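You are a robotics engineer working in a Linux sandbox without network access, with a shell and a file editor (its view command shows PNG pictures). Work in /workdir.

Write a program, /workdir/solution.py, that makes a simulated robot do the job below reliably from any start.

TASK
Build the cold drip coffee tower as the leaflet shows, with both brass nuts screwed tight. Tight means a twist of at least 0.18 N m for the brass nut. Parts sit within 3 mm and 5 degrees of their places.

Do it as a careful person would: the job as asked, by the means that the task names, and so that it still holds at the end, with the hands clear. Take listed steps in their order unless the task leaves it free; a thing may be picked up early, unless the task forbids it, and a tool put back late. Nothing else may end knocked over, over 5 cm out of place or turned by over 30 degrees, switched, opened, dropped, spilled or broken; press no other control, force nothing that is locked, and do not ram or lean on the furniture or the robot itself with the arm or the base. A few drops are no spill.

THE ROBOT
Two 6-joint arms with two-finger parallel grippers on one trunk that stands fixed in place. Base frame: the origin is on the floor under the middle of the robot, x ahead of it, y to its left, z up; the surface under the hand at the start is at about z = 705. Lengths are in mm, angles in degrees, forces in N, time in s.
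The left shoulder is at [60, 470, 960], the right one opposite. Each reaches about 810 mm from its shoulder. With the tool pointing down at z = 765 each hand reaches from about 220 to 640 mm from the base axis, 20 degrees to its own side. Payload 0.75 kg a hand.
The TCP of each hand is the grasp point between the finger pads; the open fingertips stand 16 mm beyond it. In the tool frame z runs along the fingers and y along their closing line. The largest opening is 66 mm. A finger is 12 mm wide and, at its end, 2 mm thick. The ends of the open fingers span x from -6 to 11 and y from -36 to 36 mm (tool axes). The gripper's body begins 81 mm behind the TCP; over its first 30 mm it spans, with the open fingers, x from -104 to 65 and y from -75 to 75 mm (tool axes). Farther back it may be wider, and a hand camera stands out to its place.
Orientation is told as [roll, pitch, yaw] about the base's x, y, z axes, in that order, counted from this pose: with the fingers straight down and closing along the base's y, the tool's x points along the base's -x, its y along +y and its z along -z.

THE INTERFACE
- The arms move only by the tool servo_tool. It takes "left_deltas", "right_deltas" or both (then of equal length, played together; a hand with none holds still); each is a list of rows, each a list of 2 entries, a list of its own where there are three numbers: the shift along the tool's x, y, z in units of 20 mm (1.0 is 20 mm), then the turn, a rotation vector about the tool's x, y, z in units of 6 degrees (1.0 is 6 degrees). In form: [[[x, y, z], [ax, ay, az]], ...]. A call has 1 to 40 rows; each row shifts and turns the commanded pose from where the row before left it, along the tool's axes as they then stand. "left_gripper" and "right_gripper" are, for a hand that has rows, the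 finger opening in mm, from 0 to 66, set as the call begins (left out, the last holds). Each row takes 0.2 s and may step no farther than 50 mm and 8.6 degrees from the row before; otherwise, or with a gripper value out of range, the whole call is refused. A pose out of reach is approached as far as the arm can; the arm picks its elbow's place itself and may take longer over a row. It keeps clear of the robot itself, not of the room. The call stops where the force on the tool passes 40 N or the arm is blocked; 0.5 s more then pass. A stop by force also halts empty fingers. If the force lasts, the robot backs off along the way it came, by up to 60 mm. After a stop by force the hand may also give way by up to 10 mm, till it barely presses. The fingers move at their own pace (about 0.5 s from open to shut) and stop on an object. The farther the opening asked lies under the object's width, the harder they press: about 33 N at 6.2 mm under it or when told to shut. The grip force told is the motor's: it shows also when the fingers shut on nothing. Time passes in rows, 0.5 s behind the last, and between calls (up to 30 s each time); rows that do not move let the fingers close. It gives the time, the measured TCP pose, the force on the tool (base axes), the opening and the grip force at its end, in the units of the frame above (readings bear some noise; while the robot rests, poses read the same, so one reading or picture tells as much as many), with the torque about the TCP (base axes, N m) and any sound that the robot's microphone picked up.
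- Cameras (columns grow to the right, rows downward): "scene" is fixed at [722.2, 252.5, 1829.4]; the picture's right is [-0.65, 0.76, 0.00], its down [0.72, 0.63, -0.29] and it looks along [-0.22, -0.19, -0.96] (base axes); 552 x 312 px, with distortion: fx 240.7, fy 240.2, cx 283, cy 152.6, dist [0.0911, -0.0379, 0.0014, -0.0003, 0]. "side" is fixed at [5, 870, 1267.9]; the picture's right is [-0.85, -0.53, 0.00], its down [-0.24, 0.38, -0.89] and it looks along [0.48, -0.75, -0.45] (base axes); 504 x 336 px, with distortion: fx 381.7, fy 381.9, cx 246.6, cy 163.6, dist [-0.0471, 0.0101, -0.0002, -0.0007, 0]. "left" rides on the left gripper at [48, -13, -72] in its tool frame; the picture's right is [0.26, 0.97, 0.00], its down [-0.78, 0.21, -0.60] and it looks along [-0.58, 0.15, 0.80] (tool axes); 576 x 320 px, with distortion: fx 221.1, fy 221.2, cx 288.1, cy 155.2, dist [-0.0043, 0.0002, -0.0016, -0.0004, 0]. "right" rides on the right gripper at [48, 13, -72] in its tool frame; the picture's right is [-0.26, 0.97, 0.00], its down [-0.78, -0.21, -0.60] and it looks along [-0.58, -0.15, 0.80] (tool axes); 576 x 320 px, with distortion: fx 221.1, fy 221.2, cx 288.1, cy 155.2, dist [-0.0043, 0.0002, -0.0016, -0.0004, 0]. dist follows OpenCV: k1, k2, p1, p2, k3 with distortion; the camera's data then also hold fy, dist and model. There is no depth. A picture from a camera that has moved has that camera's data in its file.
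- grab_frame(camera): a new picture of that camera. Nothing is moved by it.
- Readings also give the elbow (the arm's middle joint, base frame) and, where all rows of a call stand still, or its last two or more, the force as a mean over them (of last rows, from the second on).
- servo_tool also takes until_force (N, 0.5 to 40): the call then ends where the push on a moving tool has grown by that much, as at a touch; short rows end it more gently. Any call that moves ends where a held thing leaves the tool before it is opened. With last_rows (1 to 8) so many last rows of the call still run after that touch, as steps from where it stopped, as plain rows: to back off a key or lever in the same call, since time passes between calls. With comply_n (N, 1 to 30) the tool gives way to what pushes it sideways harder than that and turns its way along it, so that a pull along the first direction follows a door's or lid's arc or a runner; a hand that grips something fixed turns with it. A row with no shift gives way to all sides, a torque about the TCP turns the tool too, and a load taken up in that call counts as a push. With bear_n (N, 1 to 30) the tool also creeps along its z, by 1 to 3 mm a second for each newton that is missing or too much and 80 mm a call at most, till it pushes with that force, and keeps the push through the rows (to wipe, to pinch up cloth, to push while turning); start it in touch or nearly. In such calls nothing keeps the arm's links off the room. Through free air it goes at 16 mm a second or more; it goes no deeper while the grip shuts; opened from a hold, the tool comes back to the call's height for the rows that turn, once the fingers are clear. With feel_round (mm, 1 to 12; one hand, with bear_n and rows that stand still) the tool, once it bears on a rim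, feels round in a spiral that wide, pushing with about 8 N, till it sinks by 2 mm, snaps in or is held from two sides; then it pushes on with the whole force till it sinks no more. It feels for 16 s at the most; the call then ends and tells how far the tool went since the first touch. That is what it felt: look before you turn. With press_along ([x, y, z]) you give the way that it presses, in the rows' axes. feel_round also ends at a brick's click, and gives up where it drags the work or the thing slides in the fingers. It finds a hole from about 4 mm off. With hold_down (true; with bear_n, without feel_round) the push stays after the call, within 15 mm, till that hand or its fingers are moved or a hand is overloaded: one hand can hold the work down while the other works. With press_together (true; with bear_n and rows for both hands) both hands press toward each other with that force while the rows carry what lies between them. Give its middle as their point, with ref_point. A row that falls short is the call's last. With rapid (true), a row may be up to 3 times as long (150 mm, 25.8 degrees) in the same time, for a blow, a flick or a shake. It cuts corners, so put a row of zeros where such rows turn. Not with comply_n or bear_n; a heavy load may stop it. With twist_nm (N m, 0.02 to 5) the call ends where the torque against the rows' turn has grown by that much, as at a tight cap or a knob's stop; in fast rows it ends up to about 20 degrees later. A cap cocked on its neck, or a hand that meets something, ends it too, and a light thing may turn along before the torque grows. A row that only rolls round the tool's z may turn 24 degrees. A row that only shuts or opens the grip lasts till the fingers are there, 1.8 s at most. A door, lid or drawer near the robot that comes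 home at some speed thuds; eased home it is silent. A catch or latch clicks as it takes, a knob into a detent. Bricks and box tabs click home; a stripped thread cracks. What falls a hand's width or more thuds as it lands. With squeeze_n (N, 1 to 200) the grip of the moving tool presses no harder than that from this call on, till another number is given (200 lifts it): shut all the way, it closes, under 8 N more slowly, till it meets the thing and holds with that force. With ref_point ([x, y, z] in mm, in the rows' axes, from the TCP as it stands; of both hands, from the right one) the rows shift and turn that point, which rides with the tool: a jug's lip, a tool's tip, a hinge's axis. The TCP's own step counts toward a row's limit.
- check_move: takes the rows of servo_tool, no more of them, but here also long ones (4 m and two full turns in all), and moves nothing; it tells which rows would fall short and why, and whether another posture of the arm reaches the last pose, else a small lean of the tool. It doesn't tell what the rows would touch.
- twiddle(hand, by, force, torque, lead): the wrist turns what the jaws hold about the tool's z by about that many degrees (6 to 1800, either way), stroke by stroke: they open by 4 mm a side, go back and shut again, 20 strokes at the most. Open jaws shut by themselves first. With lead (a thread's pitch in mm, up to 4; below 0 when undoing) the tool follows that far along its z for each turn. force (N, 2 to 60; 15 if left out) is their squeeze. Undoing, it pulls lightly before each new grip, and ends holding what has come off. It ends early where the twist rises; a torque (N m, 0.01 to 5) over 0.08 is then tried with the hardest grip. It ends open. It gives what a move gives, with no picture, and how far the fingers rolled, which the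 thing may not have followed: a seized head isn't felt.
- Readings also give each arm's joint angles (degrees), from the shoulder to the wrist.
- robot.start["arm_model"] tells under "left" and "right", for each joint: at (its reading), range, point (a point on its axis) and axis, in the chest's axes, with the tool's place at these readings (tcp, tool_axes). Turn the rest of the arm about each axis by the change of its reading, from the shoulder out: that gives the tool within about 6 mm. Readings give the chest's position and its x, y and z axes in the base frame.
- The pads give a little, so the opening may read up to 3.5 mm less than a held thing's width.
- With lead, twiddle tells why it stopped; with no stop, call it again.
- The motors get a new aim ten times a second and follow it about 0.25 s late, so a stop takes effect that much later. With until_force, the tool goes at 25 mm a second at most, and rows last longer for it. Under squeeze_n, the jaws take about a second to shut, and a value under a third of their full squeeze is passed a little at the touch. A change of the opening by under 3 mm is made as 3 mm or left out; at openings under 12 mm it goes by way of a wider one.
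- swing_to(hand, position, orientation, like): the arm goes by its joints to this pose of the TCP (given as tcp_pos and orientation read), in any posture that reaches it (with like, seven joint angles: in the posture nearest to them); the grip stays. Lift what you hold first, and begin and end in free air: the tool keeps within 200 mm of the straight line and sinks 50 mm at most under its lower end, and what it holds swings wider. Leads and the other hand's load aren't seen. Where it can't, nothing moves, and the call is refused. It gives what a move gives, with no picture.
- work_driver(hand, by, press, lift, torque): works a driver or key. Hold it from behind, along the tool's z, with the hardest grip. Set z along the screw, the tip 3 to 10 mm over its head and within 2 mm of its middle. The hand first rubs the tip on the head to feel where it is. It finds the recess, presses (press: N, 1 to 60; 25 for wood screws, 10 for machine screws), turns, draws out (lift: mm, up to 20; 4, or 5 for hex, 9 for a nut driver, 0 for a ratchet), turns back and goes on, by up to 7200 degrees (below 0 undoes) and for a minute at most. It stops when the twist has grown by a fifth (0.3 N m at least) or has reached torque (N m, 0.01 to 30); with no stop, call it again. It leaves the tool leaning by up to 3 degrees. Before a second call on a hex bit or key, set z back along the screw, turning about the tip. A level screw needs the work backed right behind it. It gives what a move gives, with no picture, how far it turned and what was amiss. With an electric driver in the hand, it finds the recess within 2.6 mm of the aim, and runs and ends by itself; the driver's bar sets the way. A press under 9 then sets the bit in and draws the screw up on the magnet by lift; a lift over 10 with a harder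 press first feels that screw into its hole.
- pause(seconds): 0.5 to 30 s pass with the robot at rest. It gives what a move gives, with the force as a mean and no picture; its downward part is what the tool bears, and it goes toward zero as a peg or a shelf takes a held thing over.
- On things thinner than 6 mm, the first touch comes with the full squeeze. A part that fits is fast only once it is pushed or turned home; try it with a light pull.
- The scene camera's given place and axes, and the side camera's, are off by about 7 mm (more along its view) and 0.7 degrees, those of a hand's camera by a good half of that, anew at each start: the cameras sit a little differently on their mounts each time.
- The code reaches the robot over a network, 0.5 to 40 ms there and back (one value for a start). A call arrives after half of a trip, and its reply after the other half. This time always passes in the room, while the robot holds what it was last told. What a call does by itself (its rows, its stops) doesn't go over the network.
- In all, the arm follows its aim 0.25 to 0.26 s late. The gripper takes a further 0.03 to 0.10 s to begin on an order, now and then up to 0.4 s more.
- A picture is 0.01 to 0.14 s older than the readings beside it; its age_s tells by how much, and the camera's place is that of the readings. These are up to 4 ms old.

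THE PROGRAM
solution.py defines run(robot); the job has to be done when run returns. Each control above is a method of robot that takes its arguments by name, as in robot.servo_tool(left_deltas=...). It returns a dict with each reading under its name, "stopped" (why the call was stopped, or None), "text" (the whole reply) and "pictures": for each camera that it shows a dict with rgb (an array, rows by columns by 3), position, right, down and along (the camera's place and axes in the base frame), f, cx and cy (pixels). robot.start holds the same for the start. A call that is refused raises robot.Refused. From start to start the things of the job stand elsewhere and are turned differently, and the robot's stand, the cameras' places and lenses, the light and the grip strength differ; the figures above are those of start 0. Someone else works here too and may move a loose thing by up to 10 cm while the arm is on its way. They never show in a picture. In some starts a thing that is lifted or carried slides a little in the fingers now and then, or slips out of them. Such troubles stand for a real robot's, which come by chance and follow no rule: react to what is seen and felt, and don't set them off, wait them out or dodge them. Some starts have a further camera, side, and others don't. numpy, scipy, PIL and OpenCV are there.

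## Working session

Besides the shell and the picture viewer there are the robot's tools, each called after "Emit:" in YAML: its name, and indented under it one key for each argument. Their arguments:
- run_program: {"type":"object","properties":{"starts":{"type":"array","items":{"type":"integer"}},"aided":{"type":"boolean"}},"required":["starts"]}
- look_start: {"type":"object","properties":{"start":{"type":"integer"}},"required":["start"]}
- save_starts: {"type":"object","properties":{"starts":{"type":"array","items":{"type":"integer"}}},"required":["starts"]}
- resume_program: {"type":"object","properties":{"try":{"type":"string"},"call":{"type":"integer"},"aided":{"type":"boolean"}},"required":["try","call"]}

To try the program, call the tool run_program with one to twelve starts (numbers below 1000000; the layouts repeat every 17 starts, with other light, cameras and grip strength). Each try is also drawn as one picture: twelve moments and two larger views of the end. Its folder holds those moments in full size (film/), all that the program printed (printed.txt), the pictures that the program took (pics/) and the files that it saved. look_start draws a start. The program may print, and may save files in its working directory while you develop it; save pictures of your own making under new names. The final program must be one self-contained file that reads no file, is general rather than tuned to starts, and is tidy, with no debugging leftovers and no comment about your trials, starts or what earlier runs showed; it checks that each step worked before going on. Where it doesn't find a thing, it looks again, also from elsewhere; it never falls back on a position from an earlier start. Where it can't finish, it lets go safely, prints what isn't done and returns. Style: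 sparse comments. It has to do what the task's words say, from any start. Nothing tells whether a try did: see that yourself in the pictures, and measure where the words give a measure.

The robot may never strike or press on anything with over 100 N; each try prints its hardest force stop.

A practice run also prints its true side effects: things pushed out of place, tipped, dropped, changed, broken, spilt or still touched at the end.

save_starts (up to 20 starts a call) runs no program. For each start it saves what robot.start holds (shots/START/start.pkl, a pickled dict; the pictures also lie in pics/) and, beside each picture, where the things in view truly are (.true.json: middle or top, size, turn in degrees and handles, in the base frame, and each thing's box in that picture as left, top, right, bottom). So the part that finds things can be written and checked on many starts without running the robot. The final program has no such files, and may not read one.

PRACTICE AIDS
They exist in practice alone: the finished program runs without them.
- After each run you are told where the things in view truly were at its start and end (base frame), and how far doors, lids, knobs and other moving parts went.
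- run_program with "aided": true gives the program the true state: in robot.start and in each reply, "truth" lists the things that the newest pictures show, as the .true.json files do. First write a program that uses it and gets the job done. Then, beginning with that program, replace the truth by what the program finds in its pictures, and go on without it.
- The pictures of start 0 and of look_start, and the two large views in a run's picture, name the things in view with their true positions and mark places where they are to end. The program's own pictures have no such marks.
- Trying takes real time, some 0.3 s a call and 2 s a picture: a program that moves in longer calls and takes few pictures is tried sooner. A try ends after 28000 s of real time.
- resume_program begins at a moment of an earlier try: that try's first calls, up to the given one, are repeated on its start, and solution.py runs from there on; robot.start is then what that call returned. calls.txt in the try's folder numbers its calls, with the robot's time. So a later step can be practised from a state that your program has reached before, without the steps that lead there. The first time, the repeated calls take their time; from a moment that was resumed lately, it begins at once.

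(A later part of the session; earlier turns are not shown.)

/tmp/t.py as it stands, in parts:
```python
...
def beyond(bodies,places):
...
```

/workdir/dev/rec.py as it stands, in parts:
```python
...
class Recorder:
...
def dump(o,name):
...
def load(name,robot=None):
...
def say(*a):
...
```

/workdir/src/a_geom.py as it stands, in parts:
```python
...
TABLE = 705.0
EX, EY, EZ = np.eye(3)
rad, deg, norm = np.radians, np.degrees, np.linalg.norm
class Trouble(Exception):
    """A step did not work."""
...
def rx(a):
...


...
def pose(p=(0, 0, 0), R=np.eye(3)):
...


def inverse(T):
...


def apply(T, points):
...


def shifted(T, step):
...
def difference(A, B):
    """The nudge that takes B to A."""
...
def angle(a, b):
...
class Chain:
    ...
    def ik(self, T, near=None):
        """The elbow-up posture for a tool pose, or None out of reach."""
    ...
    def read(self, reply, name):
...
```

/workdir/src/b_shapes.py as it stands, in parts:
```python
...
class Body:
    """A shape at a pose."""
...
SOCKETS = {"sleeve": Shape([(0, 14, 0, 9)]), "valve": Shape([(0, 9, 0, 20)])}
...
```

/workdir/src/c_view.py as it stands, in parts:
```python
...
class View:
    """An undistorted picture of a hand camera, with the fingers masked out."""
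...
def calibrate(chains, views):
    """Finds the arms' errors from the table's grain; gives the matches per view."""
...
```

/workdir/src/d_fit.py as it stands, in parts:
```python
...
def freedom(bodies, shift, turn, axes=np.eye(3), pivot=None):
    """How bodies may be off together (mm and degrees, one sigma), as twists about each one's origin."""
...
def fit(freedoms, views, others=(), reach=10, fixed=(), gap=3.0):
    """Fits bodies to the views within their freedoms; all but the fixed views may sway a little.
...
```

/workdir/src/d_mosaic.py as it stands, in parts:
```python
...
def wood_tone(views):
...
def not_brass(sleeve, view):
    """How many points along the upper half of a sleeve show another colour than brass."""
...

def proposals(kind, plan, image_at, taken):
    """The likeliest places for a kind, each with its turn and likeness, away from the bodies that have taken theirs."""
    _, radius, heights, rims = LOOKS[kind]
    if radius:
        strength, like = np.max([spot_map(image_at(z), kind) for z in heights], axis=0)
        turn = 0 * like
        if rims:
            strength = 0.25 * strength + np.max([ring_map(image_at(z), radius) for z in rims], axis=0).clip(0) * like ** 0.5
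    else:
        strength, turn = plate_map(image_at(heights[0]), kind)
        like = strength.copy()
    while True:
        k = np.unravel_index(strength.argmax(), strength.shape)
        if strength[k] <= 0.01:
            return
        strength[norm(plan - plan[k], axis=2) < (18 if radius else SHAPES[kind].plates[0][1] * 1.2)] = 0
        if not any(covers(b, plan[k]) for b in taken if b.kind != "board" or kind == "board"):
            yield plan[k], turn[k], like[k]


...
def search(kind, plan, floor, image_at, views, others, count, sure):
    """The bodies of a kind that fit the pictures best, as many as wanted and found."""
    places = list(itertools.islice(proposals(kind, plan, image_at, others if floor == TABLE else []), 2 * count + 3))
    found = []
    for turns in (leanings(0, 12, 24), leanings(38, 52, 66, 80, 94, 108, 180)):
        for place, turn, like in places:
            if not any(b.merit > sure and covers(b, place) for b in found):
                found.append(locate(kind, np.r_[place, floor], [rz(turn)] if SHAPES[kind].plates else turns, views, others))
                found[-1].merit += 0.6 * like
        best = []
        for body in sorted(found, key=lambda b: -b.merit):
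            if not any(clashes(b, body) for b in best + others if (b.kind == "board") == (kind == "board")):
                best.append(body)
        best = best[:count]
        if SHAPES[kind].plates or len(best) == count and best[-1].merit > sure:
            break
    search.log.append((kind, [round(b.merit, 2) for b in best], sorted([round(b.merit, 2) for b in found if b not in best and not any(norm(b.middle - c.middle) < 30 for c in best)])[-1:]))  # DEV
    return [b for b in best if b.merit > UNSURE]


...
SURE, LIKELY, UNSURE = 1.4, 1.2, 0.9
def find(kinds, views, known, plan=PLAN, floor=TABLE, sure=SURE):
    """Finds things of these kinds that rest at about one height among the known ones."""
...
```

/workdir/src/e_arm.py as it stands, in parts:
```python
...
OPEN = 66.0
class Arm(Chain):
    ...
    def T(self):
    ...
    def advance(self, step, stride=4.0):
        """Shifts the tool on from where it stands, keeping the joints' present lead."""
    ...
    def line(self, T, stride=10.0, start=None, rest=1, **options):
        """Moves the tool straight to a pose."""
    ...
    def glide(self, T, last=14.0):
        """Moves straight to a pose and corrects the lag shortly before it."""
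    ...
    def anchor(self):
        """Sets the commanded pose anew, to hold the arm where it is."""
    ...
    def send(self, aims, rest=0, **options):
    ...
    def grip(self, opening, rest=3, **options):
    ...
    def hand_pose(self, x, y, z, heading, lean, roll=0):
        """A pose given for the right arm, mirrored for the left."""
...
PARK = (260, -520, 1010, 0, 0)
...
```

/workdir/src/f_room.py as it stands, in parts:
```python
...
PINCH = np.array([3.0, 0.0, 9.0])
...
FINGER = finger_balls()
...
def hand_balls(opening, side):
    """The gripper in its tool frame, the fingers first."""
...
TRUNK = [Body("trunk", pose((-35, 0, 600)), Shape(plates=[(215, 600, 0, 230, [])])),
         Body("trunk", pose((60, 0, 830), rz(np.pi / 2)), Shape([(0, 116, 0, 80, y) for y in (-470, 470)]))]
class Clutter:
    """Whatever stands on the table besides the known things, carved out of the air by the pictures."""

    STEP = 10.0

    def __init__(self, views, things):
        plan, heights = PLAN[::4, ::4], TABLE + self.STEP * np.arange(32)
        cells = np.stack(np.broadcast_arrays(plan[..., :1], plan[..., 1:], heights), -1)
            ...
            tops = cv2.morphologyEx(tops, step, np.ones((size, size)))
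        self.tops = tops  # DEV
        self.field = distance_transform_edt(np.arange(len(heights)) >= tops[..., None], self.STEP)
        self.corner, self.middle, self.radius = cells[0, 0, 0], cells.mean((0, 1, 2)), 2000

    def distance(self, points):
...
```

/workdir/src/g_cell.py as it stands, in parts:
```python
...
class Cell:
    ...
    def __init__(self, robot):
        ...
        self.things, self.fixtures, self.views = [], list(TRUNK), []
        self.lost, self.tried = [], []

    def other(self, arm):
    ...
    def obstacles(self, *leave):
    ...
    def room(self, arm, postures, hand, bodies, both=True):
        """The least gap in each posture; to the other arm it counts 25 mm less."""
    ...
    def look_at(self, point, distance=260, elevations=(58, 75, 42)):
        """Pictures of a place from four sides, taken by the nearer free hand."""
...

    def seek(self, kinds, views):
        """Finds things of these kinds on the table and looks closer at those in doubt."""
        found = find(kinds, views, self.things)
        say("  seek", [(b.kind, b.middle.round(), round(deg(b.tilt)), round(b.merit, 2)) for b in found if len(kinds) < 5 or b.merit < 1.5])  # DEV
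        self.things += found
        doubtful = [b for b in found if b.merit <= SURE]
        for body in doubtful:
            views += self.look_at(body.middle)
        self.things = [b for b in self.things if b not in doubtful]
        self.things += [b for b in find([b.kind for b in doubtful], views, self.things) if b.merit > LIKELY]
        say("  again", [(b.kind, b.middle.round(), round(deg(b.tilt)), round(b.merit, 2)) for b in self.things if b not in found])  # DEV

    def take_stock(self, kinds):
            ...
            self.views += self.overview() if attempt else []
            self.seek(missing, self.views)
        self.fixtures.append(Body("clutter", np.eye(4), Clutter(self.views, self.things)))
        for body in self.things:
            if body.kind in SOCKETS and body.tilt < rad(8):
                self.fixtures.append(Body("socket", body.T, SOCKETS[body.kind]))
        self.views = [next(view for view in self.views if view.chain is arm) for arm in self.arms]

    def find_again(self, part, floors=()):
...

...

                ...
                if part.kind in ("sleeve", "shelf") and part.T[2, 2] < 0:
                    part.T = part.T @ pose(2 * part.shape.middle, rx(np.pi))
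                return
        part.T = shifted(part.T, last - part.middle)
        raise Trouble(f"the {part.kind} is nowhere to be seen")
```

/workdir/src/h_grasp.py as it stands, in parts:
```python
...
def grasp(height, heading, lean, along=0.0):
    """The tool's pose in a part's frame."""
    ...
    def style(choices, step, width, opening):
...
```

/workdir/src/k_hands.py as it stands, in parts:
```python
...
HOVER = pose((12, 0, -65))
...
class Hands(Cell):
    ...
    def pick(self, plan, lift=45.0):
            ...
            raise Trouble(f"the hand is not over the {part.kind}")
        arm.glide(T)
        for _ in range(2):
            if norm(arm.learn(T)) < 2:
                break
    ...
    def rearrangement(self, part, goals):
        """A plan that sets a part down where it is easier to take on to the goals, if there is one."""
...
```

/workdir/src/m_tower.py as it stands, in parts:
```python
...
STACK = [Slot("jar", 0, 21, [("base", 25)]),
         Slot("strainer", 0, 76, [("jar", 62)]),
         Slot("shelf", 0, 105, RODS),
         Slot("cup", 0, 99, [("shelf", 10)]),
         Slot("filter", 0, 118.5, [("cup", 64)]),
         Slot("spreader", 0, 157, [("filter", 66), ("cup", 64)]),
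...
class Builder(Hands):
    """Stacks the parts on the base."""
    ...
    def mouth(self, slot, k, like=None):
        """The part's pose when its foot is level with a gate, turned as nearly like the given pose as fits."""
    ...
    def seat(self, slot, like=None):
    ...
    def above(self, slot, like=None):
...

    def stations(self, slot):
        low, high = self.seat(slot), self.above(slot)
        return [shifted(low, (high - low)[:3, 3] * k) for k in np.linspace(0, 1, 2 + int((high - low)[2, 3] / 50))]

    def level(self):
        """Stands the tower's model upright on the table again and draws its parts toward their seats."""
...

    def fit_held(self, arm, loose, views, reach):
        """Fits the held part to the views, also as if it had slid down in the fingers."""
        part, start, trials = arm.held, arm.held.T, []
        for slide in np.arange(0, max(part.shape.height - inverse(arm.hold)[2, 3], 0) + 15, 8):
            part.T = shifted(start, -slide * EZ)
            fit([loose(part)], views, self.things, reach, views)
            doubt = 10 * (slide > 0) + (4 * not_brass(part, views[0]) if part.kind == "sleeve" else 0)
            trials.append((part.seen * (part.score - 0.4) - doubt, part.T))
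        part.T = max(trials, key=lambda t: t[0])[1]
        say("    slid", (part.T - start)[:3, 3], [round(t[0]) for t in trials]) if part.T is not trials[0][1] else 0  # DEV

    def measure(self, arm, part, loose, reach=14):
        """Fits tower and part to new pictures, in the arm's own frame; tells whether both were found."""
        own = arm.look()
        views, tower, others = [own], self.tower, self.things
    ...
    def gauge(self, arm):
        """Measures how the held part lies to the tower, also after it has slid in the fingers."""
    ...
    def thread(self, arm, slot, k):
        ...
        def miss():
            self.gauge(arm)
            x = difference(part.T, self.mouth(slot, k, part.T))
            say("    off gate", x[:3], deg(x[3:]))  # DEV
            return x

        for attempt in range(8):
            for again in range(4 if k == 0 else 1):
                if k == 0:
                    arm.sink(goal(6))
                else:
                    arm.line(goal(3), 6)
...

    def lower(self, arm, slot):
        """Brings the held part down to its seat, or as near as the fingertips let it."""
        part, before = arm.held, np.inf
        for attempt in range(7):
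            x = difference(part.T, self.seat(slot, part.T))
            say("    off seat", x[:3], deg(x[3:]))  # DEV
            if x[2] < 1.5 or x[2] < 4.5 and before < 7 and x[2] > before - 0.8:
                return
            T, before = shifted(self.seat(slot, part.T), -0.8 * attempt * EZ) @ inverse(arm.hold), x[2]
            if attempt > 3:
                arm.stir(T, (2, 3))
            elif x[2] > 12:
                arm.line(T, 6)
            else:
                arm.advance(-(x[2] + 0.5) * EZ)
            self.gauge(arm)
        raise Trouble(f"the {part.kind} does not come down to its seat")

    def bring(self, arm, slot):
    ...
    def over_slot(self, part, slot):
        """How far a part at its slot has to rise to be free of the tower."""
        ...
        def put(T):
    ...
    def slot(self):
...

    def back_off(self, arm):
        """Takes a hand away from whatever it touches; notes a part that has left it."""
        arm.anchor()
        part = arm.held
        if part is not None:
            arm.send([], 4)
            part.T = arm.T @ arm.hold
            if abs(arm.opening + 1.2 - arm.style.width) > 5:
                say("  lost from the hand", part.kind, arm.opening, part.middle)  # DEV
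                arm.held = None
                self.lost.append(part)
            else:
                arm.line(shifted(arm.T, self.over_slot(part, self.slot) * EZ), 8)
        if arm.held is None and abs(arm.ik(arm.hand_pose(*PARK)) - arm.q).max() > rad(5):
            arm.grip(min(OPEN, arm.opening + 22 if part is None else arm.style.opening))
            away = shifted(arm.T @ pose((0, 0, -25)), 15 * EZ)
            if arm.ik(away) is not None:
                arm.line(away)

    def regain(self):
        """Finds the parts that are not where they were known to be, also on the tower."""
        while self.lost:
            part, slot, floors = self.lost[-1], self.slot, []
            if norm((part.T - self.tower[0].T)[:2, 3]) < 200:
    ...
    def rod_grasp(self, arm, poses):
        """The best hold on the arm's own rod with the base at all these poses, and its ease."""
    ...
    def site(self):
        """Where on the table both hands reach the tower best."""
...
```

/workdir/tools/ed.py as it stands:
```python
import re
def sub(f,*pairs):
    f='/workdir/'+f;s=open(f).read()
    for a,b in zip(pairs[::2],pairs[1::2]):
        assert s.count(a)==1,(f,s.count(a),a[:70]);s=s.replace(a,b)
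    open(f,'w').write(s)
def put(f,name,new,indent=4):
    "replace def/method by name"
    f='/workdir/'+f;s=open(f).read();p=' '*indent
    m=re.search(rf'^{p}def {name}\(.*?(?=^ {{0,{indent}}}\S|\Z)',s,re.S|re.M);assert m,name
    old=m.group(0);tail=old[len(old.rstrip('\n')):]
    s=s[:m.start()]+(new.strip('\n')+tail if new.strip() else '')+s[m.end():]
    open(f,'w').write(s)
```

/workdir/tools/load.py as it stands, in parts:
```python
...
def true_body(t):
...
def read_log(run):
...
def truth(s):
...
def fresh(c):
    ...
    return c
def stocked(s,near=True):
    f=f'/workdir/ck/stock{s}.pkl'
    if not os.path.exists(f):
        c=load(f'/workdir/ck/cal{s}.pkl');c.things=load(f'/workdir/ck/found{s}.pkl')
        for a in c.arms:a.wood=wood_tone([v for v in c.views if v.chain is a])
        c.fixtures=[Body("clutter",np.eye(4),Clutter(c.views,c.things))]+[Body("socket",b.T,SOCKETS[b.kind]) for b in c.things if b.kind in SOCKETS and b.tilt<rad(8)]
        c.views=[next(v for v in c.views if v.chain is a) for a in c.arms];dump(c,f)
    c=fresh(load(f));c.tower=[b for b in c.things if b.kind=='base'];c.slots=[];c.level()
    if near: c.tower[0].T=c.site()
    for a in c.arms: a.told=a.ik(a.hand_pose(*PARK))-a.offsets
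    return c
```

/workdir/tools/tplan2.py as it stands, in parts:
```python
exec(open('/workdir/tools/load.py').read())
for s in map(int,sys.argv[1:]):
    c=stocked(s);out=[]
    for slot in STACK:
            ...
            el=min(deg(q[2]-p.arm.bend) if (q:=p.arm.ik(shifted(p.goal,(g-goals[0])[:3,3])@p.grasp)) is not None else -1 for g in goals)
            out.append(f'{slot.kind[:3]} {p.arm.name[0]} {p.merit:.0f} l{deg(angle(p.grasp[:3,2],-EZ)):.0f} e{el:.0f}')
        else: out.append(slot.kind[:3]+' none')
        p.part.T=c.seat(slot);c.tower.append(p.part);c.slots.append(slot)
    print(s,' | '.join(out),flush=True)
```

```bash
cd /workdir && cat > /tmp/e.py <<'EOF'
exec(open('tools/ed.py').read())
# search zone
sub('src/d_mosaic.py',
'''def proposals(kind, plan, image_at, taken):
    """The likeliest places for a kind, each with its turn and likeness, away from the bodies that have taken theirs."""
''','''def beyond(bodies, places):
    """How far places lie outside the bodies' common outline, seen from above."""
    sides = ConvexHull(np.vstack([apply(b.T, b.shape.corners)[:, :2] for b in bodies])).equations
    return (places[..., :2] @ sides[:, :2].T + sides[:, 2]).max(-1)


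def remote(bodies, places):
    """Whether places lie far from the boards and all else that is known of the job."""
    return sum(b.kind == "board" for b in bodies) > 1 and beyond(bodies, places) > 130


def proposals(kind, plan, image_at, taken, unlikely):
    """The likeliest places for a kind, each with its turn and likeness, away from the bodies that have taken theirs."""
''',
'''        like = strength.copy()
    while True:
''','''        like = strength.copy()
    strength = strength * (1 - 0.7 * unlikely)
    while True:
''',
'''    places = list(itertools.islice(proposals(kind, plan, image_at, others if floor == TABLE else []), 2 * count + 3))
    found = []
''','''    places = proposals(kind, plan, image_at, others if floor == TABLE else [], remote(others, plan))
    places, found = list(itertools.islice(places, 2 * count + 3)), []
''',
'''                found[-1].merit += 0.6 * like
''','''                found[-1].merit += 0.6 * like - 0.3 * remote(others, place)
''')
# fence
sub('src/f_room.py',
'''    """Whatever stands on the table besides the known things, carved out of the air by the pictures."""
''','''    """Whatever stands on the table besides the known things, carved out of the air by the pictures.

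    Things as brown as the table escape that, so away from the known things the table counts as crowded.
    """
''',
'''        self.tops = tops  # DEV
        self.field = distance_transform_edt(np.arange(len(heights)) >= tops[..., None], self.STEP)
        self.corner, self.middle, self.radius = cells[0, 0, 0], cells.mean((0, 1, 2)), 2000
''','''        self.plan, self.tops, self.levels = plan, tops, np.arange(len(heights))
        self.corner, self.middle, self.radius = cells[0, 0, 0], cells.mean((0, 1, 2)), 2000
        self.fence(things)

    def fence(self, things):
        tops = np.maximum(self.tops, 22 * (beyond(things, self.plan) > 100))
        self.field = distance_transform_edt(self.levels >= tops[..., None], self.STEP)
''')
sub('src/g_cell.py',
'''        self.lost, self.tried = [], []
''','''        self.lost, self.tried, self.clutter = [], [], None
''',
'''        doubtful = [b for b in found if b.merit <= SURE]
        for body in doubtful:
            views += self.look_at(body.middle)
''','''        self.chart()
        doubtful = [b for b in found if b.merit <= SURE]
        for body in doubtful:
            self.views += self.look_at(body.middle)
''',
'''    def seek(self, kinds, views):
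        """Finds things of these kinds on the table and looks closer at those in doubt."""
        found = find(kinds, views, self.things)
''','''    def chart(self):
        """Maps what stands in the way besides the things of the job."""
        self.clutter = Clutter(self.views, self.things)
        sockets = [Body("socket", b.T, SOCKETS[b.kind]) for b in self.things if b.kind in SOCKETS and b.tilt < rad(8)]
        self.fixtures = TRUNK + sockets + [Body("clutter", np.eye(4), self.clutter)]

    def seek(self, kinds):
        """Finds things of these kinds on the table and looks closer at those in doubt."""
        found = find(kinds, self.views, self.things)
''',
'find([b.kind for b in doubtful], views, self.things)','find([b.kind for b in doubtful], self.views, self.things)',
'''            self.seek(missing, self.views)
        self.fixtures.append(Body("clutter", np.eye(4), Clutter(self.views, self.things)))
        for body in self.things:
            if body.kind in SOCKETS and body.tilt < rad(8):
                self.fixtures.append(Body("socket", body.T, SOCKETS[body.kind]))
''','''            self.seek(missing)
        self.chart()
''',
'''                    part.T = part.T @ pose(2 * part.shape.middle, rx(np.pi))
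                return
''','''                    part.T = part.T @ pose(2 * part.shape.middle, rx(np.pi))
                return self.clutter.fence(self.things)
''')
sub('src/k_hands.py',
'''        arm.glide(T)
        for _ in range(2):
''','''        if abs(x[:3] @ T[:3, 1]) > 2.5:
            arm.glide(T @ pose(0.6 * HOVER[:3, 3]))
        arm.glide(T)
        for _ in range(2):
''')
put('src/m_tower.py','fit_held','''
    def fit_held(self, arm, loose, views, reach):
        """Fits the held part to the views, also as if it had slid in the fingers."""
        part, start, trials = arm.held, arm.held.T, []
        slides = [-down * EZ for down in np.arange(0, max(part.shape.height - inverse(arm.hold)[2, 3], 0) + 15, 8)]
        slides += [along * start[:3, 0] for along in (-18, -9, 9, 18) if part.kind == "shelf"]
        for slide in slides:
            part.T = shifted(start, slide)
            fit([loose(part)], views, self.things, reach, views)
            doubt = 10 * slide.any() + (4 * not_brass(part, views[0]) if part.kind == "sleeve" else 0)
            trials.append((part.seen * (part.score - 0.4) - doubt, part.T))
        part.T = max(trials, key=lambda t: t[0])[1]
        say("    slid", (part.T - start)[:3, 3], [round(t[0]) for t in trials]) if part.T is not trials[0][1] else 0  # DEV
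''')
put('src/m_tower.py','lower','''
    def lower(self, arm, slot):
        """Brings the threaded part down to its seat, or as near as the hand can; it slides the rest by itself."""
        part, before = arm.held, np.inf
        for _ in range(5):
            x = difference(part.T, self.seat(slot, part.T))
            say("    off seat", x[:3], deg(x[3:]))  # DEV
            if norm(x[:2]) > 7:
                raise Trouble(f"the {part.kind} comes down beside its seat")
            if x[2] < 1.5 or x[2] > before - 0.8:
                return
            if x[2] > 12:
                arm.line(self.seat(slot, part.T) @ inverse(arm.hold), 6)
            else:
                arm.advance(-(x[2] + 0.5) * EZ)
            before = x[2]
            self.gauge(arm)
''')
sub('src/m_tower.py',
'''    def stations(self, slot):
        low, high = self.seat(slot), self.above(slot)
''','''    def stations(self, slot, like=None):
        low, high = self.seat(slot, like), self.above(slot, like)
''',
'''        self.gauge(arm)

    def dismiss(self):
''','''        self.gauge(arm)
        postures = [arm.ik(T @ inverse(arm.hold)) for T in self.stations(slot, part.T)]
        palm = hand_balls(arm.opening, arm.side)[2 * len(FINGER):]
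        say("    palm room", self.room(arm, postures, palm, self.obstacles(), False).min()) if all(q is not None for q in postures) else 0  # DEV
        if any(q is None for q in postures) or self.room(arm, postures, palm, self.obstacles(), False).min() < 0:
            self.goal = None
            raise Trouble(f"the {part.kind} is held so that the hand cannot take it to its seat")

    def dismiss(self):
''')
put('src/m_tower.py','back_off','''
    def back_off(self, arm):
        """Takes a hand away from whatever it touches; a threaded part is let go, as it might drag the tower along."""
        arm.anchor()
        part = arm.held
        if part is not None:
            arm.send([], 4)
            part.T = arm.T @ arm.hold
            x = difference(part.T, self.mouth(self.slot, 0))
            if abs(arm.opening + 1.2 - arm.style.width) > 5 or norm(x[:2]) < 5 and x[2] < -5:
                say("  lost from the hand", part.kind, arm.opening, part.middle)  # DEV
                arm.held = None
                self.lost.append(part)
            else:
                arm.line(shifted(arm.T, self.over_slot(part, self.slot) * EZ), 8)
        if arm.held is None and abs(arm.ik(arm.hand_pose(*PARK)) - arm.q).max() > rad(5):
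            # Fingers that are shut on nothing may stand in a hole.
            if arm.opening > 3:
                arm.grip(min(OPEN, arm.opening + 22 if part is None else arm.style.opening))
            away = shifted(arm.T @ pose((0, 0, -25)), 15 * EZ)
            if arm.ik(away) is not None:
                arm.line(away)
''')
EOF
python /tmp/e.py && cat >> tools/load.py <<'EOF'
def pic_views(run,cell,n=24):
    import json
    S,L=read_log(run);d=glob.glob(f'/workdir/runs/{run}*')[0]
    F=[f for f in sorted(glob.glob(d+'/pics/*.png')) if not os.path.basename(f).startswith('000')];V=[];last=S;k=0
    for name,kw,r in L:
        if isinstance(r,str):continue
        if 'time' in r:last=r
        if name=='grab_frame':
            h=kw['camera'];f=F[k];k+=1;assert h in f,(f,h)
            p=json.load(open(f[:-4]+'.json'));p['rgb']=cv2.imread(f)[:,:,::-1].copy();a=cell.arms[h=='right']
            V.append(View(p,a,a.read(last,h),last[h+'_opening']))
            if len(V)==n:break
    return V
def surveyed(run):
    f=f'/workdir/ck/sv_{run}.pkl'
    if not os.path.exists(f):
        S,L=read_log(run);r=Recorder.__new__(Recorder);r.__dict__.update(start=S)
        c=Builder(r);c.views=pic_views(run,c);calibrate(c.arms,c.views)
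        for a in c.arms:a.wood=wood_tone([v for v in c.views if v.chain is a]);a.told=a.ik(a.hand_pose(*PARK))-a.offsets
        dump(c,f)
    return load(f)
EOF
cat > tools/tfind2.py <<'EOF'
exec(open('tools/load.py').read())
KINDS=['board']*2+['base']+[s.kind for s in STACK]
for run in sys.argv[1:]:
    run=os.path.basename(run);s=int(run.split('start')[1]);cell=surveyed(run);t0=time.time();search.log=[]
    F=find(KINDS,cell.views,[]);o=f'{run}: {len(F)} {time.time()-t0:.0f}s'
    for t in truth(s):
        b=true_body(t);c=[f for f in F if f.kind==b.kind]
        if not c:o+=f' MISSING {b.kind}';continue
        f=min(c,key=lambda f:norm(f.middle-b.middle));e=norm(f.middle-b.middle);dt=deg(f.tilt)-t['tilt']
        if e>12 or abs(dt)>6:o+=f" {b.kind}[e{e:.0f} t{t['tilt']}{dt:+.0f} s{f.score:.2f}]"
    print(o,'|',*[f'{l[0][:3]} {min(l[1]+[9]):.2f}/{max(l[2]+[0]):.2f}' for l in search.log if min(l[1]+[9])<1.5 or max(l[2]+[0])>1.1],flush=True)
EOF
(timeout 560 python tools/tfind2.py runs/033_start5[4512] runs/033_start6[34] > /tmp/a.txt 2>&1 & timeout 560 python tools/tfind2.py runs/033_start53 runs/033_start65 runs/032_start3* runs/032_start4[23] > /tmp/b.txt 2>&1; wait); cat /tmp/a.txt /tmp/b.txt
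```

```text
033_start51: 17 24s | jar 1.66/1.11 spr 1.88/1.39 str 1.67/1.35 sle 1.46/1.05 val 1.48/1.03
033_start52: 17 24s | boa 1.69/1.23 jar 1.62/1.15 lid 1.69/1.19 spr 1.80/1.15 str 1.95/1.28 val 1.45/0.99
033_start54: 17 25s | boa 1.79/1.14 lid 1.40/0.00 spr 1.89/1.27 str 2.07/1.35 fil 1.84/1.15 val 1.41/0.95
033_start55: 17 22s | boa 1.79/1.25 jar 1.75/1.12 spr 1.98/1.24 str 1.94/1.42 fil 1.80/1.18 sle 1.48/1.11
033_start63: 17 32s | boa 1.51/1.15 jar 1.43/1.02 spr 1.91/1.13 str 1.90/1.25 sle 1.33/0.98 val 1.15/0.90 nut 1.39/0.58
033_start64: 17 25s | tan 1.44/0.00 spr 1.98/1.27 str 2.03/1.25 fil 1.79/1.21 sle 1.42/0.99 val 1.46/0.95 nut 1.32/0.53
033_start53: 17 23s strainer[e12 t0+0 s0.85] cup[e12 t0+0 s0.66] | boa 1.79/1.15 cup 1.49/0.00 spr 1.98/1.20 str 2.05/1.27 fil 1.76/1.11 sle 1.47/1.01
033_start65: 17 28s | boa 1.95/1.47 spr 1.59/1.21 str 2.07/1.39 sle 1.17/0.98 val 1.45/0.93 nut 1.42/0.53
032_start33: 17 25s | boa 1.69/1.25 spr 1.89/1.31 str 2.04/1.33 fil 1.75/1.16 val 1.49/0.92 nut 1.40/0.68
032_start39: 17 24s | boa 1.64/1.16 lid 1.85/1.24 spr 1.87/1.25 str 2.04/1.27 fil 1.81/1.21
032_start42: 17 25s | boa 1.90/1.26 lid 1.60/1.26 spr 1.87/1.28 str 2.01/1.33 sle 1.49/1.05 val 1.44/0.91
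032_start43: 17 25s | lid 1.78/1.24 spr 1.77/1.18 str 1.99/1.25 sle 1.41/0.94 val 1.49/0.91
```

```bash
cd /workdir && python - <<'EOF'
exec(open('tools/ed.py').read())
s=open('/workdir/tools/load.py').read()
s+='''
def stocked(s,near=True):
    f=f'/workdir/ck/stockB{s}.pkl'
    if not os.path.exists(f):
        c=fresh(load(f'/workdir/ck/cal{s}.pkl'));c.things=load(f'/workdir/ck/found{s}.pkl')
        for a in c.arms:a.wood=wood_tone([v for v in c.views if v.chain is a])
        c.chart();c.views=[next(v for v in c.views if v.chain is a) for a in c.arms];dump(c,f)
    c=load(f);c.tower=[b for b in c.things if b.kind=='base'];c.slots=[];c.level();c.clutter.fence(c.things)
    for a in c.arms: a.told=a.ik(a.hand_pose(*PARK))-a.offsets
    c.start=c.tower[0].T
    if near: c.tower[0].T=c.site()
    return c
'''
open('/workdir/tools/load.py','w').write(s)
sub('tools/tplan2.py',"c=stocked(s);out=[]","""c=stocked(s);out=[];base=c.tower[0];goal=base.T;base.T=c.start
    path=[shifted(base.T,(goal-base.T)[:3,3]*k) for k in np.linspace(0,1,4)];out.append('rods %.0f %.0f'%tuple(c.rod_grasp(a,path)[1] for a in c.arms));base.T=goal""",
"else: out.append(slot.kind[:3]+' none')","""else: out.append(slot.kind[:3]+' none')
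        if p.merit<1:
            d=c.rearrangement(p.part,goals);out.append(f'[detour {d and round(d.merit)}]')""", "f'{slot.kind[:3]} {p.arm.name[0]} {p.merit:.0f} l{deg(angle(p.grasp[:3,2],-EZ)):.0f} e{el:.0f}'","f'{slot.kind[:3]} {p.merit:.0f} l{deg(angle(p.grasp[:3,2],-EZ)):.0f}'")
EOF
(python tools/tplan2.py 0 1 2 3 4 5 6 7 8 > /tmp/a.txt 2>&1 &  python tools/tplan2.py 9 10 11 12 13 14 15 16 > /tmp/b.txt 2>&1; wait); cat /tmp/a.txt /tmp/b.txt
```

```text
0 rods 14 14 | jar 14 l28 | str 12 l35 | she 9 l5 | cup 14 l35 | fil 12 l35 | spr 14 l28 | sle 14 l42 | sle 14 l42 | she 7 l5 | nut 13 l20 | nut 10 l28 | tan 15 l35 | val 13 l35 | lid 13 l28
1 rods 11 14 | jar 14 l35 | str 12 l35 | she 14 l20 | cup 14 l35 | fil 12 l35 | spr 14 l28 | sle 14 l42 | sle 14 l42 | she 14 l10 | nut 13 l20 | nut 13 l20 | tan 15 l35 | val 13 l35 | lid 13 l28
2 rods 12 2 | jar 14 l28 | str 12 l35 | she 9 l5 | cup 14 l35 | fil 12 l35 | spr 14 l28 | sle 14 l42 | sle 14 l42 | she 7 l10 | nut 12 l20 | nut 6 l35 | tan 15 l35 | val 13 l35 | lid 13 l28
3 rods 12 11 | jar 14 l35 | str 12 l35 | she 11 l5 | cup 14 l35 | fil 12 l35 | spr 13 l50 | sle 15 l42 | sle 14 l42 | she 11 l5 | nut 12 l20 | nut 10 l20 | tan 15 l35 | val 13 l35 | lid 13 l35
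4 rods 10 11 | jar 14 l35 | str 12 l35 | she 10 l10 | cup 14 l35 | fil 12 l35 | spr 13 l60 | sle 14 l42 | sle 14 l42 | she 10 l10 | nut 13 l28 | nut 11 l20 | tan 15 l35 | val 13 l35 | lid 13 l35
5 rods 13 11 | jar 14 l35 | str 12 l35 | she 14 l35 | cup 14 l35 | fil 12 l35 | spr 14 l28 | sle 14 l42 | sle 14 l42 | she 10 l5 | nut 12 l20 | nut 12 l20 | tan 15 l35 | val 13 l35 | lid 13 l28
6 rods 14 10 | jar 14 l35 | str 12 l35 | she 9 l30 | cup 8 l90 | fil 12 l35 | spr 14 l28 | sle 12 l42 | sle 15 l42 | she 14 l10 | nut 12 l42 | nut 9 l28 | tan 15 l35 | val 13 l35 | lid 13 l28
7 rods 14 12 | jar 14 l35 | str 12 l35 | she 10 l5 | cup 14 l35 | fil 12 l35 | spr 14 l35 | sle 14 l42 | sle 14 l42 | she 10 l5 | nut 13 l20 | nut 10 l28 | tan 15 l35 | val 13 l35 | lid 13 l28
8 rods 11 11 | jar 14 l35 | str 12 l35 | she 9 l10 | cup -6 l90 | [detour 14] | fil 12 l35 | spr 14 l28 | sle 14 l42 | sle 14 l42 | she 10 l10 | nut 13 l28 | nut 13 l20 | tan 15 l35 | val 13 l35 | lid 12 l50
9 rods 12 13 | jar 14 l35 | str 12 l35 | she 9 l15 | cup 14 l35 | fil 12 l35 | spr 14 l20 | sle 15 l42 | sle 14 l42 | she none | [detour 8] | nut 14 l28 | nut 14 l20 | tan 14 l60 | val 13 l35 | lid 13 l28
10 rods 11 2 | jar 14 l35 | str 12 l35 | she 8 l15 | cup -6 l90 | [detour 14] | fil 12 l35 | spr 14 l28 | sle 15 l42 | sle 14 l42 | she 10 l20 | nut 13 l28 | nut 5 l10 | tan 15 l35 | val 13 l35 | lid 13 l28
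11 rods 12 -7 | jar 14 l35 | str 12 l35 | she 8 l10 | cup 14 l35 | fil 12 l35 | spr 14 l28 | sle 15 l42 | sle 15 l42 | she 8 l10 | nut 12 l28 | nut 14 l0 | tan 15 l35 | val 13 l35 | lid 13 l28
12 rods 12 13 | jar 14 l35 | str 12 l35 | she 9 l30 | cup 14 l35 | fil 12 l35 | spr 14 l28 | sle 14 l42 | sle 14 l42 | she 14 l5 | nut 12 l35 | nut 12 l20 | tan 15 l35 | val 13 l28 | lid 13 l35
13 rods 13 11 | jar 14 l35 | str 12 l35 | she 10 l10 | cup 14 l35 | fil 12 l35 | spr 14 l35 | sle 15 l42 | sle 14 l42 | she 10 l10 | nut 12 l20 | nut 11 l50 | tan 15 l35 | val 13 l35 | lid 13 l42
14 rods 13 12 | jar 14 l35 | str 12 l42 | she 10 l5 | cup 14 l50 | fil 12 l35 | spr 13 l28 | sle 14 l42 | sle 14 l42 | she 11 l0 | nut 12 l20 | nut 4 l35 | tan 15 l35 | val 13 l35 | lid 13 l28
15 rods 14 11 | jar 14 l35 | str 11 l28 | she 10 l5 | cup 14 l35 | fil 12 l35 | spr 14 l28 | sle 14 l42 | sle 14 l42 | she 11 l5 | nut 13 l20 | nut 13 l20 | tan 15 l35 | val 13 l35 | lid 13 l28
16 rods 13 12 | jar 14 l35 | str 12 l35 | she 14 l25 | cup 14 l35 | fil 12 l35 | spr 11 l28 | sle 14 l42 | sle 14 l42 | she 10 l5 | nut 13 l20 | nut 10 l20 | tan 15 l35 | val 13 l35 | lid 13 l28
```

```bash
cd /workdir && cat > tools/theld.py <<'EOF'
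exec(open('/workdir/tools/load.py').read())
import re
cell=stocked(0);rooms=collections.defaultdict(list)
for d in sorted(glob.glob(f'/workdir/runs/{sys.argv[1]}*')):
    lines=open(d+'/printed.txt').read().split('\n');first=False;k=0
    for l in lines:
        m=re.match(r'== checkpoint (\d+)',l)
        if m:k=int(m[1])
        if ' opening ' in l: first=True
        m=re.match(r'\s*(\d+)\s+measured',l)
        if m and first and k<14:
            first=False;n=int(m[1]);_,V,B,O=load(f'{d}/kept{n:04d}.pkl');v=V[0];part=B[-1];slot=STACK[k]
            if part.kind!=slot.kind or len(B)!=k+2: continue
            arm=cell.arms[v.chain.name=='right'];arm.__dict__.update({a:getattr(v.chain,a) for a in('stand','offsets','mount','told_stand','upper','fore','hand')});arm.told=v.told;arm.opening=v.opening
            arm.held=part;arm.hold=inverse(arm.T)@part.T;cell.tower=B[:-1];cell.things=B+O;cell.fixtures=list(TRUNK);start=part.T
            axes,pinch=arm.T[:3,:3],apply(arm.T,PINCH)
            o=sys.stdout;cell.fit_held(arm,lambda p:freedom([p],(2.5,1.2,2.5),(1.5,4,1.2),axes,pinch),V,14)
            if norm((part.T-start)[:3,3])>3: print('^^',d[-11:],n,part.kind)
            arm.hold=inverse(arm.T)@part.T
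            P=[arm.ik(T@inverse(arm.hold)) for T in cell.stations(slot,part.T)]
            r=-99 if any(q is None for q in P) else cell.room(arm,P,hand_balls(arm.opening,arm.side)[2*len(FINGER):],cell.obstacles(),False).min()
            rooms[k,part.kind].append((round(float(r),1),d[-2:]));arm.held=None
for k,v in sorted(rooms.items()): print(k,sorted(v)[:5])
EOF
timeout 570 python tools/theld.py 03[123]
```

```text
     slid [-0.01  0.37 -0.06] [128, 42, 32, 88, 135, 73]
     slid [ -0.21  -0.31 -20.49] [9, 9, 48, 49]
^^ 032_start49 326 sleeve
     slid [ 1.19 11.3  -1.65] [49, 13, 6, 14, 169, 171]
^^ 033_start53 202 shelf
(0, 'jar') [(23.2, '54'), (23.6, '57'), (24.7, '24'), (24.8, '22'), (25.3, '19')]
(1, 'strainer') [(25.1, '51'), (25.2, '39'), (25.4, '57'), (25.7, '26'), (26.2, '32')]
(2, 'shelf') [(-99.0, '25'), (-99.0, '42'), (7.9, '54'), (8.4, '19'), (10.8, '24')]
(3, 'cup') [(25.9, '19'), (26.0, '45'), (26.3, '22'), (26.3, '64'), (26.4, '51')]
(4, 'filter') [(22.8, '65'), (24.8, '31'), (33.3, '44'), (33.5, '57'), (35.1, '49')]
(5, 'spreader') [(16.2, '65'), (26.5, '31'), (32.1, '33'), (32.2, '63'), (32.5, '51')]
(6, 'sleeve') [(18.4, '19'), (19.6, '24'), (19.7, '51'), (21.3, '49'), (21.6, '39')]
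(7, 'sleeve') [(41.0, '55'), (41.0, '57'), (41.1, '31'), (41.4, '65'), (41.8, '63')]
(8, 'shelf') [(39.1, '63'), (46.3, '57'), (52.9, '55'), (53.1, '64'), (56.4, '19')]
(9, 'nut') [(46.4, '63'), (60.0, '19'), (60.0, '24'), (60.0, '25'), (60.0, '26')]
(10, 'nut') [(56.0, '65'), (60.0, '19'), (60.0, '24'), (60.0, '25'), (60.0, '26')]
(11, 'tank') [(27.0, '43'), (40.1, '26'), (57.7, '31'), (60.0, '19'), (60.0, '24')]
(12, 'valve') [(60.0, '19'), (60.0, '24'), (60.0, '25'), (60.0, '26'), (60.0, '31')]
(13, 'lid') [(60.0, '19'), (60.0, '24'), (60.0, '25'), (60.0, '25'), (60.0, '25')]
```

```bash
cd /workdir && ls src && wc -l src/*.py && cat src/f_room.py
```

```text
a_geom.py
b_shapes.py
c_view.py
d_fit.py
d_locate.py
d_mosaic.py
e_arm.py
f_room.py
g_cell.py
h_grasp.py
k_hands.py
m_tower.py
y_run.py
   206 src/a_geom.py
   176 src/b_shapes.py
   177 src/c_view.py
   129 src/d_fit.py
    82 src/d_locate.py
   202 src/d_mosaic.py
   197 src/e_arm.py
   108 src/f_room.py
   218 src/g_cell.py
    77 src/h_grasp.py
   202 src/k_hands.py
   540 src/m_tower.py
     9 src/y_run.py
  2323 total


# ---------------------------------------------------------------- keeping clear

PINCH = np.array([3.0, 0.0, 9.0])


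def carried(T, balls):
    return np.c_[apply(T, balls[:, :3]), balls[:, 3]]


def finger_balls():
    balls = []
    for z in (14, 10, 5, -1, -8, -16, -26, -37, -49, -61, -72):
        back = 16 - z
        r, wide = min(1.5 + 0.14 * back, 10), min(5.5 + 0.35 * back, 28 if z > -55 else 21)
        balls += [(3.5 - 0.04 * back + x, min(0.11 * back, 6) + r, z, r) for x in np.linspace(r - wide, wide - r, 3)]
    return np.array(balls)


FINGER = finger_balls()
PALM = np.vstack([filled(-18, 18, -77, 77, -99, -73, 9), filled(-39, 12, -17, 17, -135, -87, 12),
                  filled(-58, -36, -14, 14, -137, -115, 10),
                  carried(pose((-79, 0, -117), ry(rad(27))), filled(-23, 23, -23, 23, -13, 13, 9)),
                  [(-6, 0, z, 38) for z in (-160, -180, -200)]])
LENS = np.vstack([filled(41, 67, -12, 12, -94, -69, 9), filled(17, 45, -6, 6, -92, -81, 6)])


def hand_balls(opening, side):
    """The gripper in its tool frame, the fingers first."""
    finger = FINGER + [0, opening / 2, 0, 0]
    return np.vstack([finger, finger * [1, -1, 1, 1], LENS - [0, 14 * side, 0, 0], PALM])


def hand_solids(arm):
    """The gripper as bodies that hide things."""
    boxes = [((-20, 20), (-78, 78), (-100, -72)), ((-104, 32), (-38, 38), (-200, -95)),
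             ((17, 68), (-14 - 14 * arm.side, 14 - 14 * arm.side), (-95, -68))]
    pieces = finger_pieces(arm.opening) + [np.array(list(itertools.product(*box)), float) for box in boxes]
    return [Body("hand", arm.T, Hull(corners)) for corners in pieces]


def arm_balls(arm, q, hand):
    """The hand's balls and the arm's links in the room."""
    T, _, joints = arm.links(q)
    links = np.vstack([np.linspace(joints[3], joints[2], 9)[1:], np.linspace(joints[2], joints[1], 5)[1:3]])
    return np.vstack([carried(T, hand), np.c_[links, np.full(len(links), 42.0)]])


def gaps(balls, bodies, far=60.0, floor=TABLE):
    """The room between each ball and the bodies or the floor, up to far."""
    flat = balls.reshape(-1, 4)
    least = flat[:, 2] - floor
    for body in bodies:
        near = np.flatnonzero(((flat[:, :3] - body.middle) ** 2).sum(1) < (body.shape.radius + far + flat[:, 3]) ** 2)
        least[near] = np.minimum(least[near], body.shape.distance(apply(inverse(body.T), flat[near, :3])))
    return np.minimum(least - flat[:, 3], far).reshape(balls.shape[:-1])


def apart(a, b):
    """The least gap between two sets of balls."""
    return (cdist(a[:, :3], b[:, :3]) - a[:, 3:] - b[:, 3]).min()


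# The robot's own platform and the feet of its shoulders.
TRUNK = [Body("trunk", pose((-35, 0, 600)), Shape(plates=[(215, 600, 0, 230, [])])),
         Body("trunk", pose((60, 0, 830), rz(np.pi / 2)), Shape([(0, 116, 0, 80, y) for y in (-470, 470)]))]


class Clutter:
    """Whatever stands on the table besides the known things, carved out of the air by the pictures.

    Things as brown as the table escape that, so away from the known things the table counts as crowded.
    """

    STEP = 10.0

    def __init__(self, views, things):
        plan, heights = PLAN[::4, ::4], TABLE + self.STEP * np.arange(32)
        cells = np.stack(np.broadcast_arrays(plan[..., :1], plan[..., 1:], heights), -1)
        clear, shown = np.zeros((2, *cells.shape[:3]))
        for view in views:
            tint = tones(cv2.GaussianBlur(view.smooth, (0, 0), 1.2)) - view.chain.wood
            known = np.uint8((abs(tint[..., 1:]) < [0.15, 0.2]).all(2) & (tint[..., 0] > -0.45))
            for body in things:
                view.paint(known, apply(body.T, body.shape.corners), 1)
            uv, depth = view.project(cells)
            sees = view.sees(uv) & (depth > 60)
            u, v = uv[sees].round().astype(int).T
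            shown += sees
            clear[sees] += cv2.dilate(known, np.ones((3, 3)))[v, u]
        solid = (clear <= 0.2 * shown) & (shown > 0) & (shown[..., :1] > 2)
        solid &= cells[..., 0] > min(b.middle[0] for b in things) + 30
        tops = np.uint8(np.cumprod(solid[..., 1:], axis=2).sum(2))
        for step, size in ((cv2.MORPH_OPEN, 3), (cv2.MORPH_CLOSE, 9), (cv2.MORPH_OPEN, 7)):
            tops = cv2.morphologyEx(tops, step, np.ones((size, size)))
        self.plan, self.tops, self.levels = plan, tops, np.arange(len(heights))
        self.corner, self.middle, self.radius = cells[0, 0, 0], cells.mean((0, 1, 2)), 2000
        self.fence(things)

    def fence(self, things):
        tops = np.maximum(self.tops, 22 * (beyond(things, self.plan) > 100))
        self.field = distance_transform_edt(self.levels >= tops[..., None], self.STEP)

    def distance(self, points):
        at = (points - self.corner) / self.STEP
        inside = np.clip(at, 0, np.array(self.field.shape) - 1)
        return np.hypot(map_coordinates(self.field, inside.T, order=1), self.STEP * norm(at - inside, axis=1))
```

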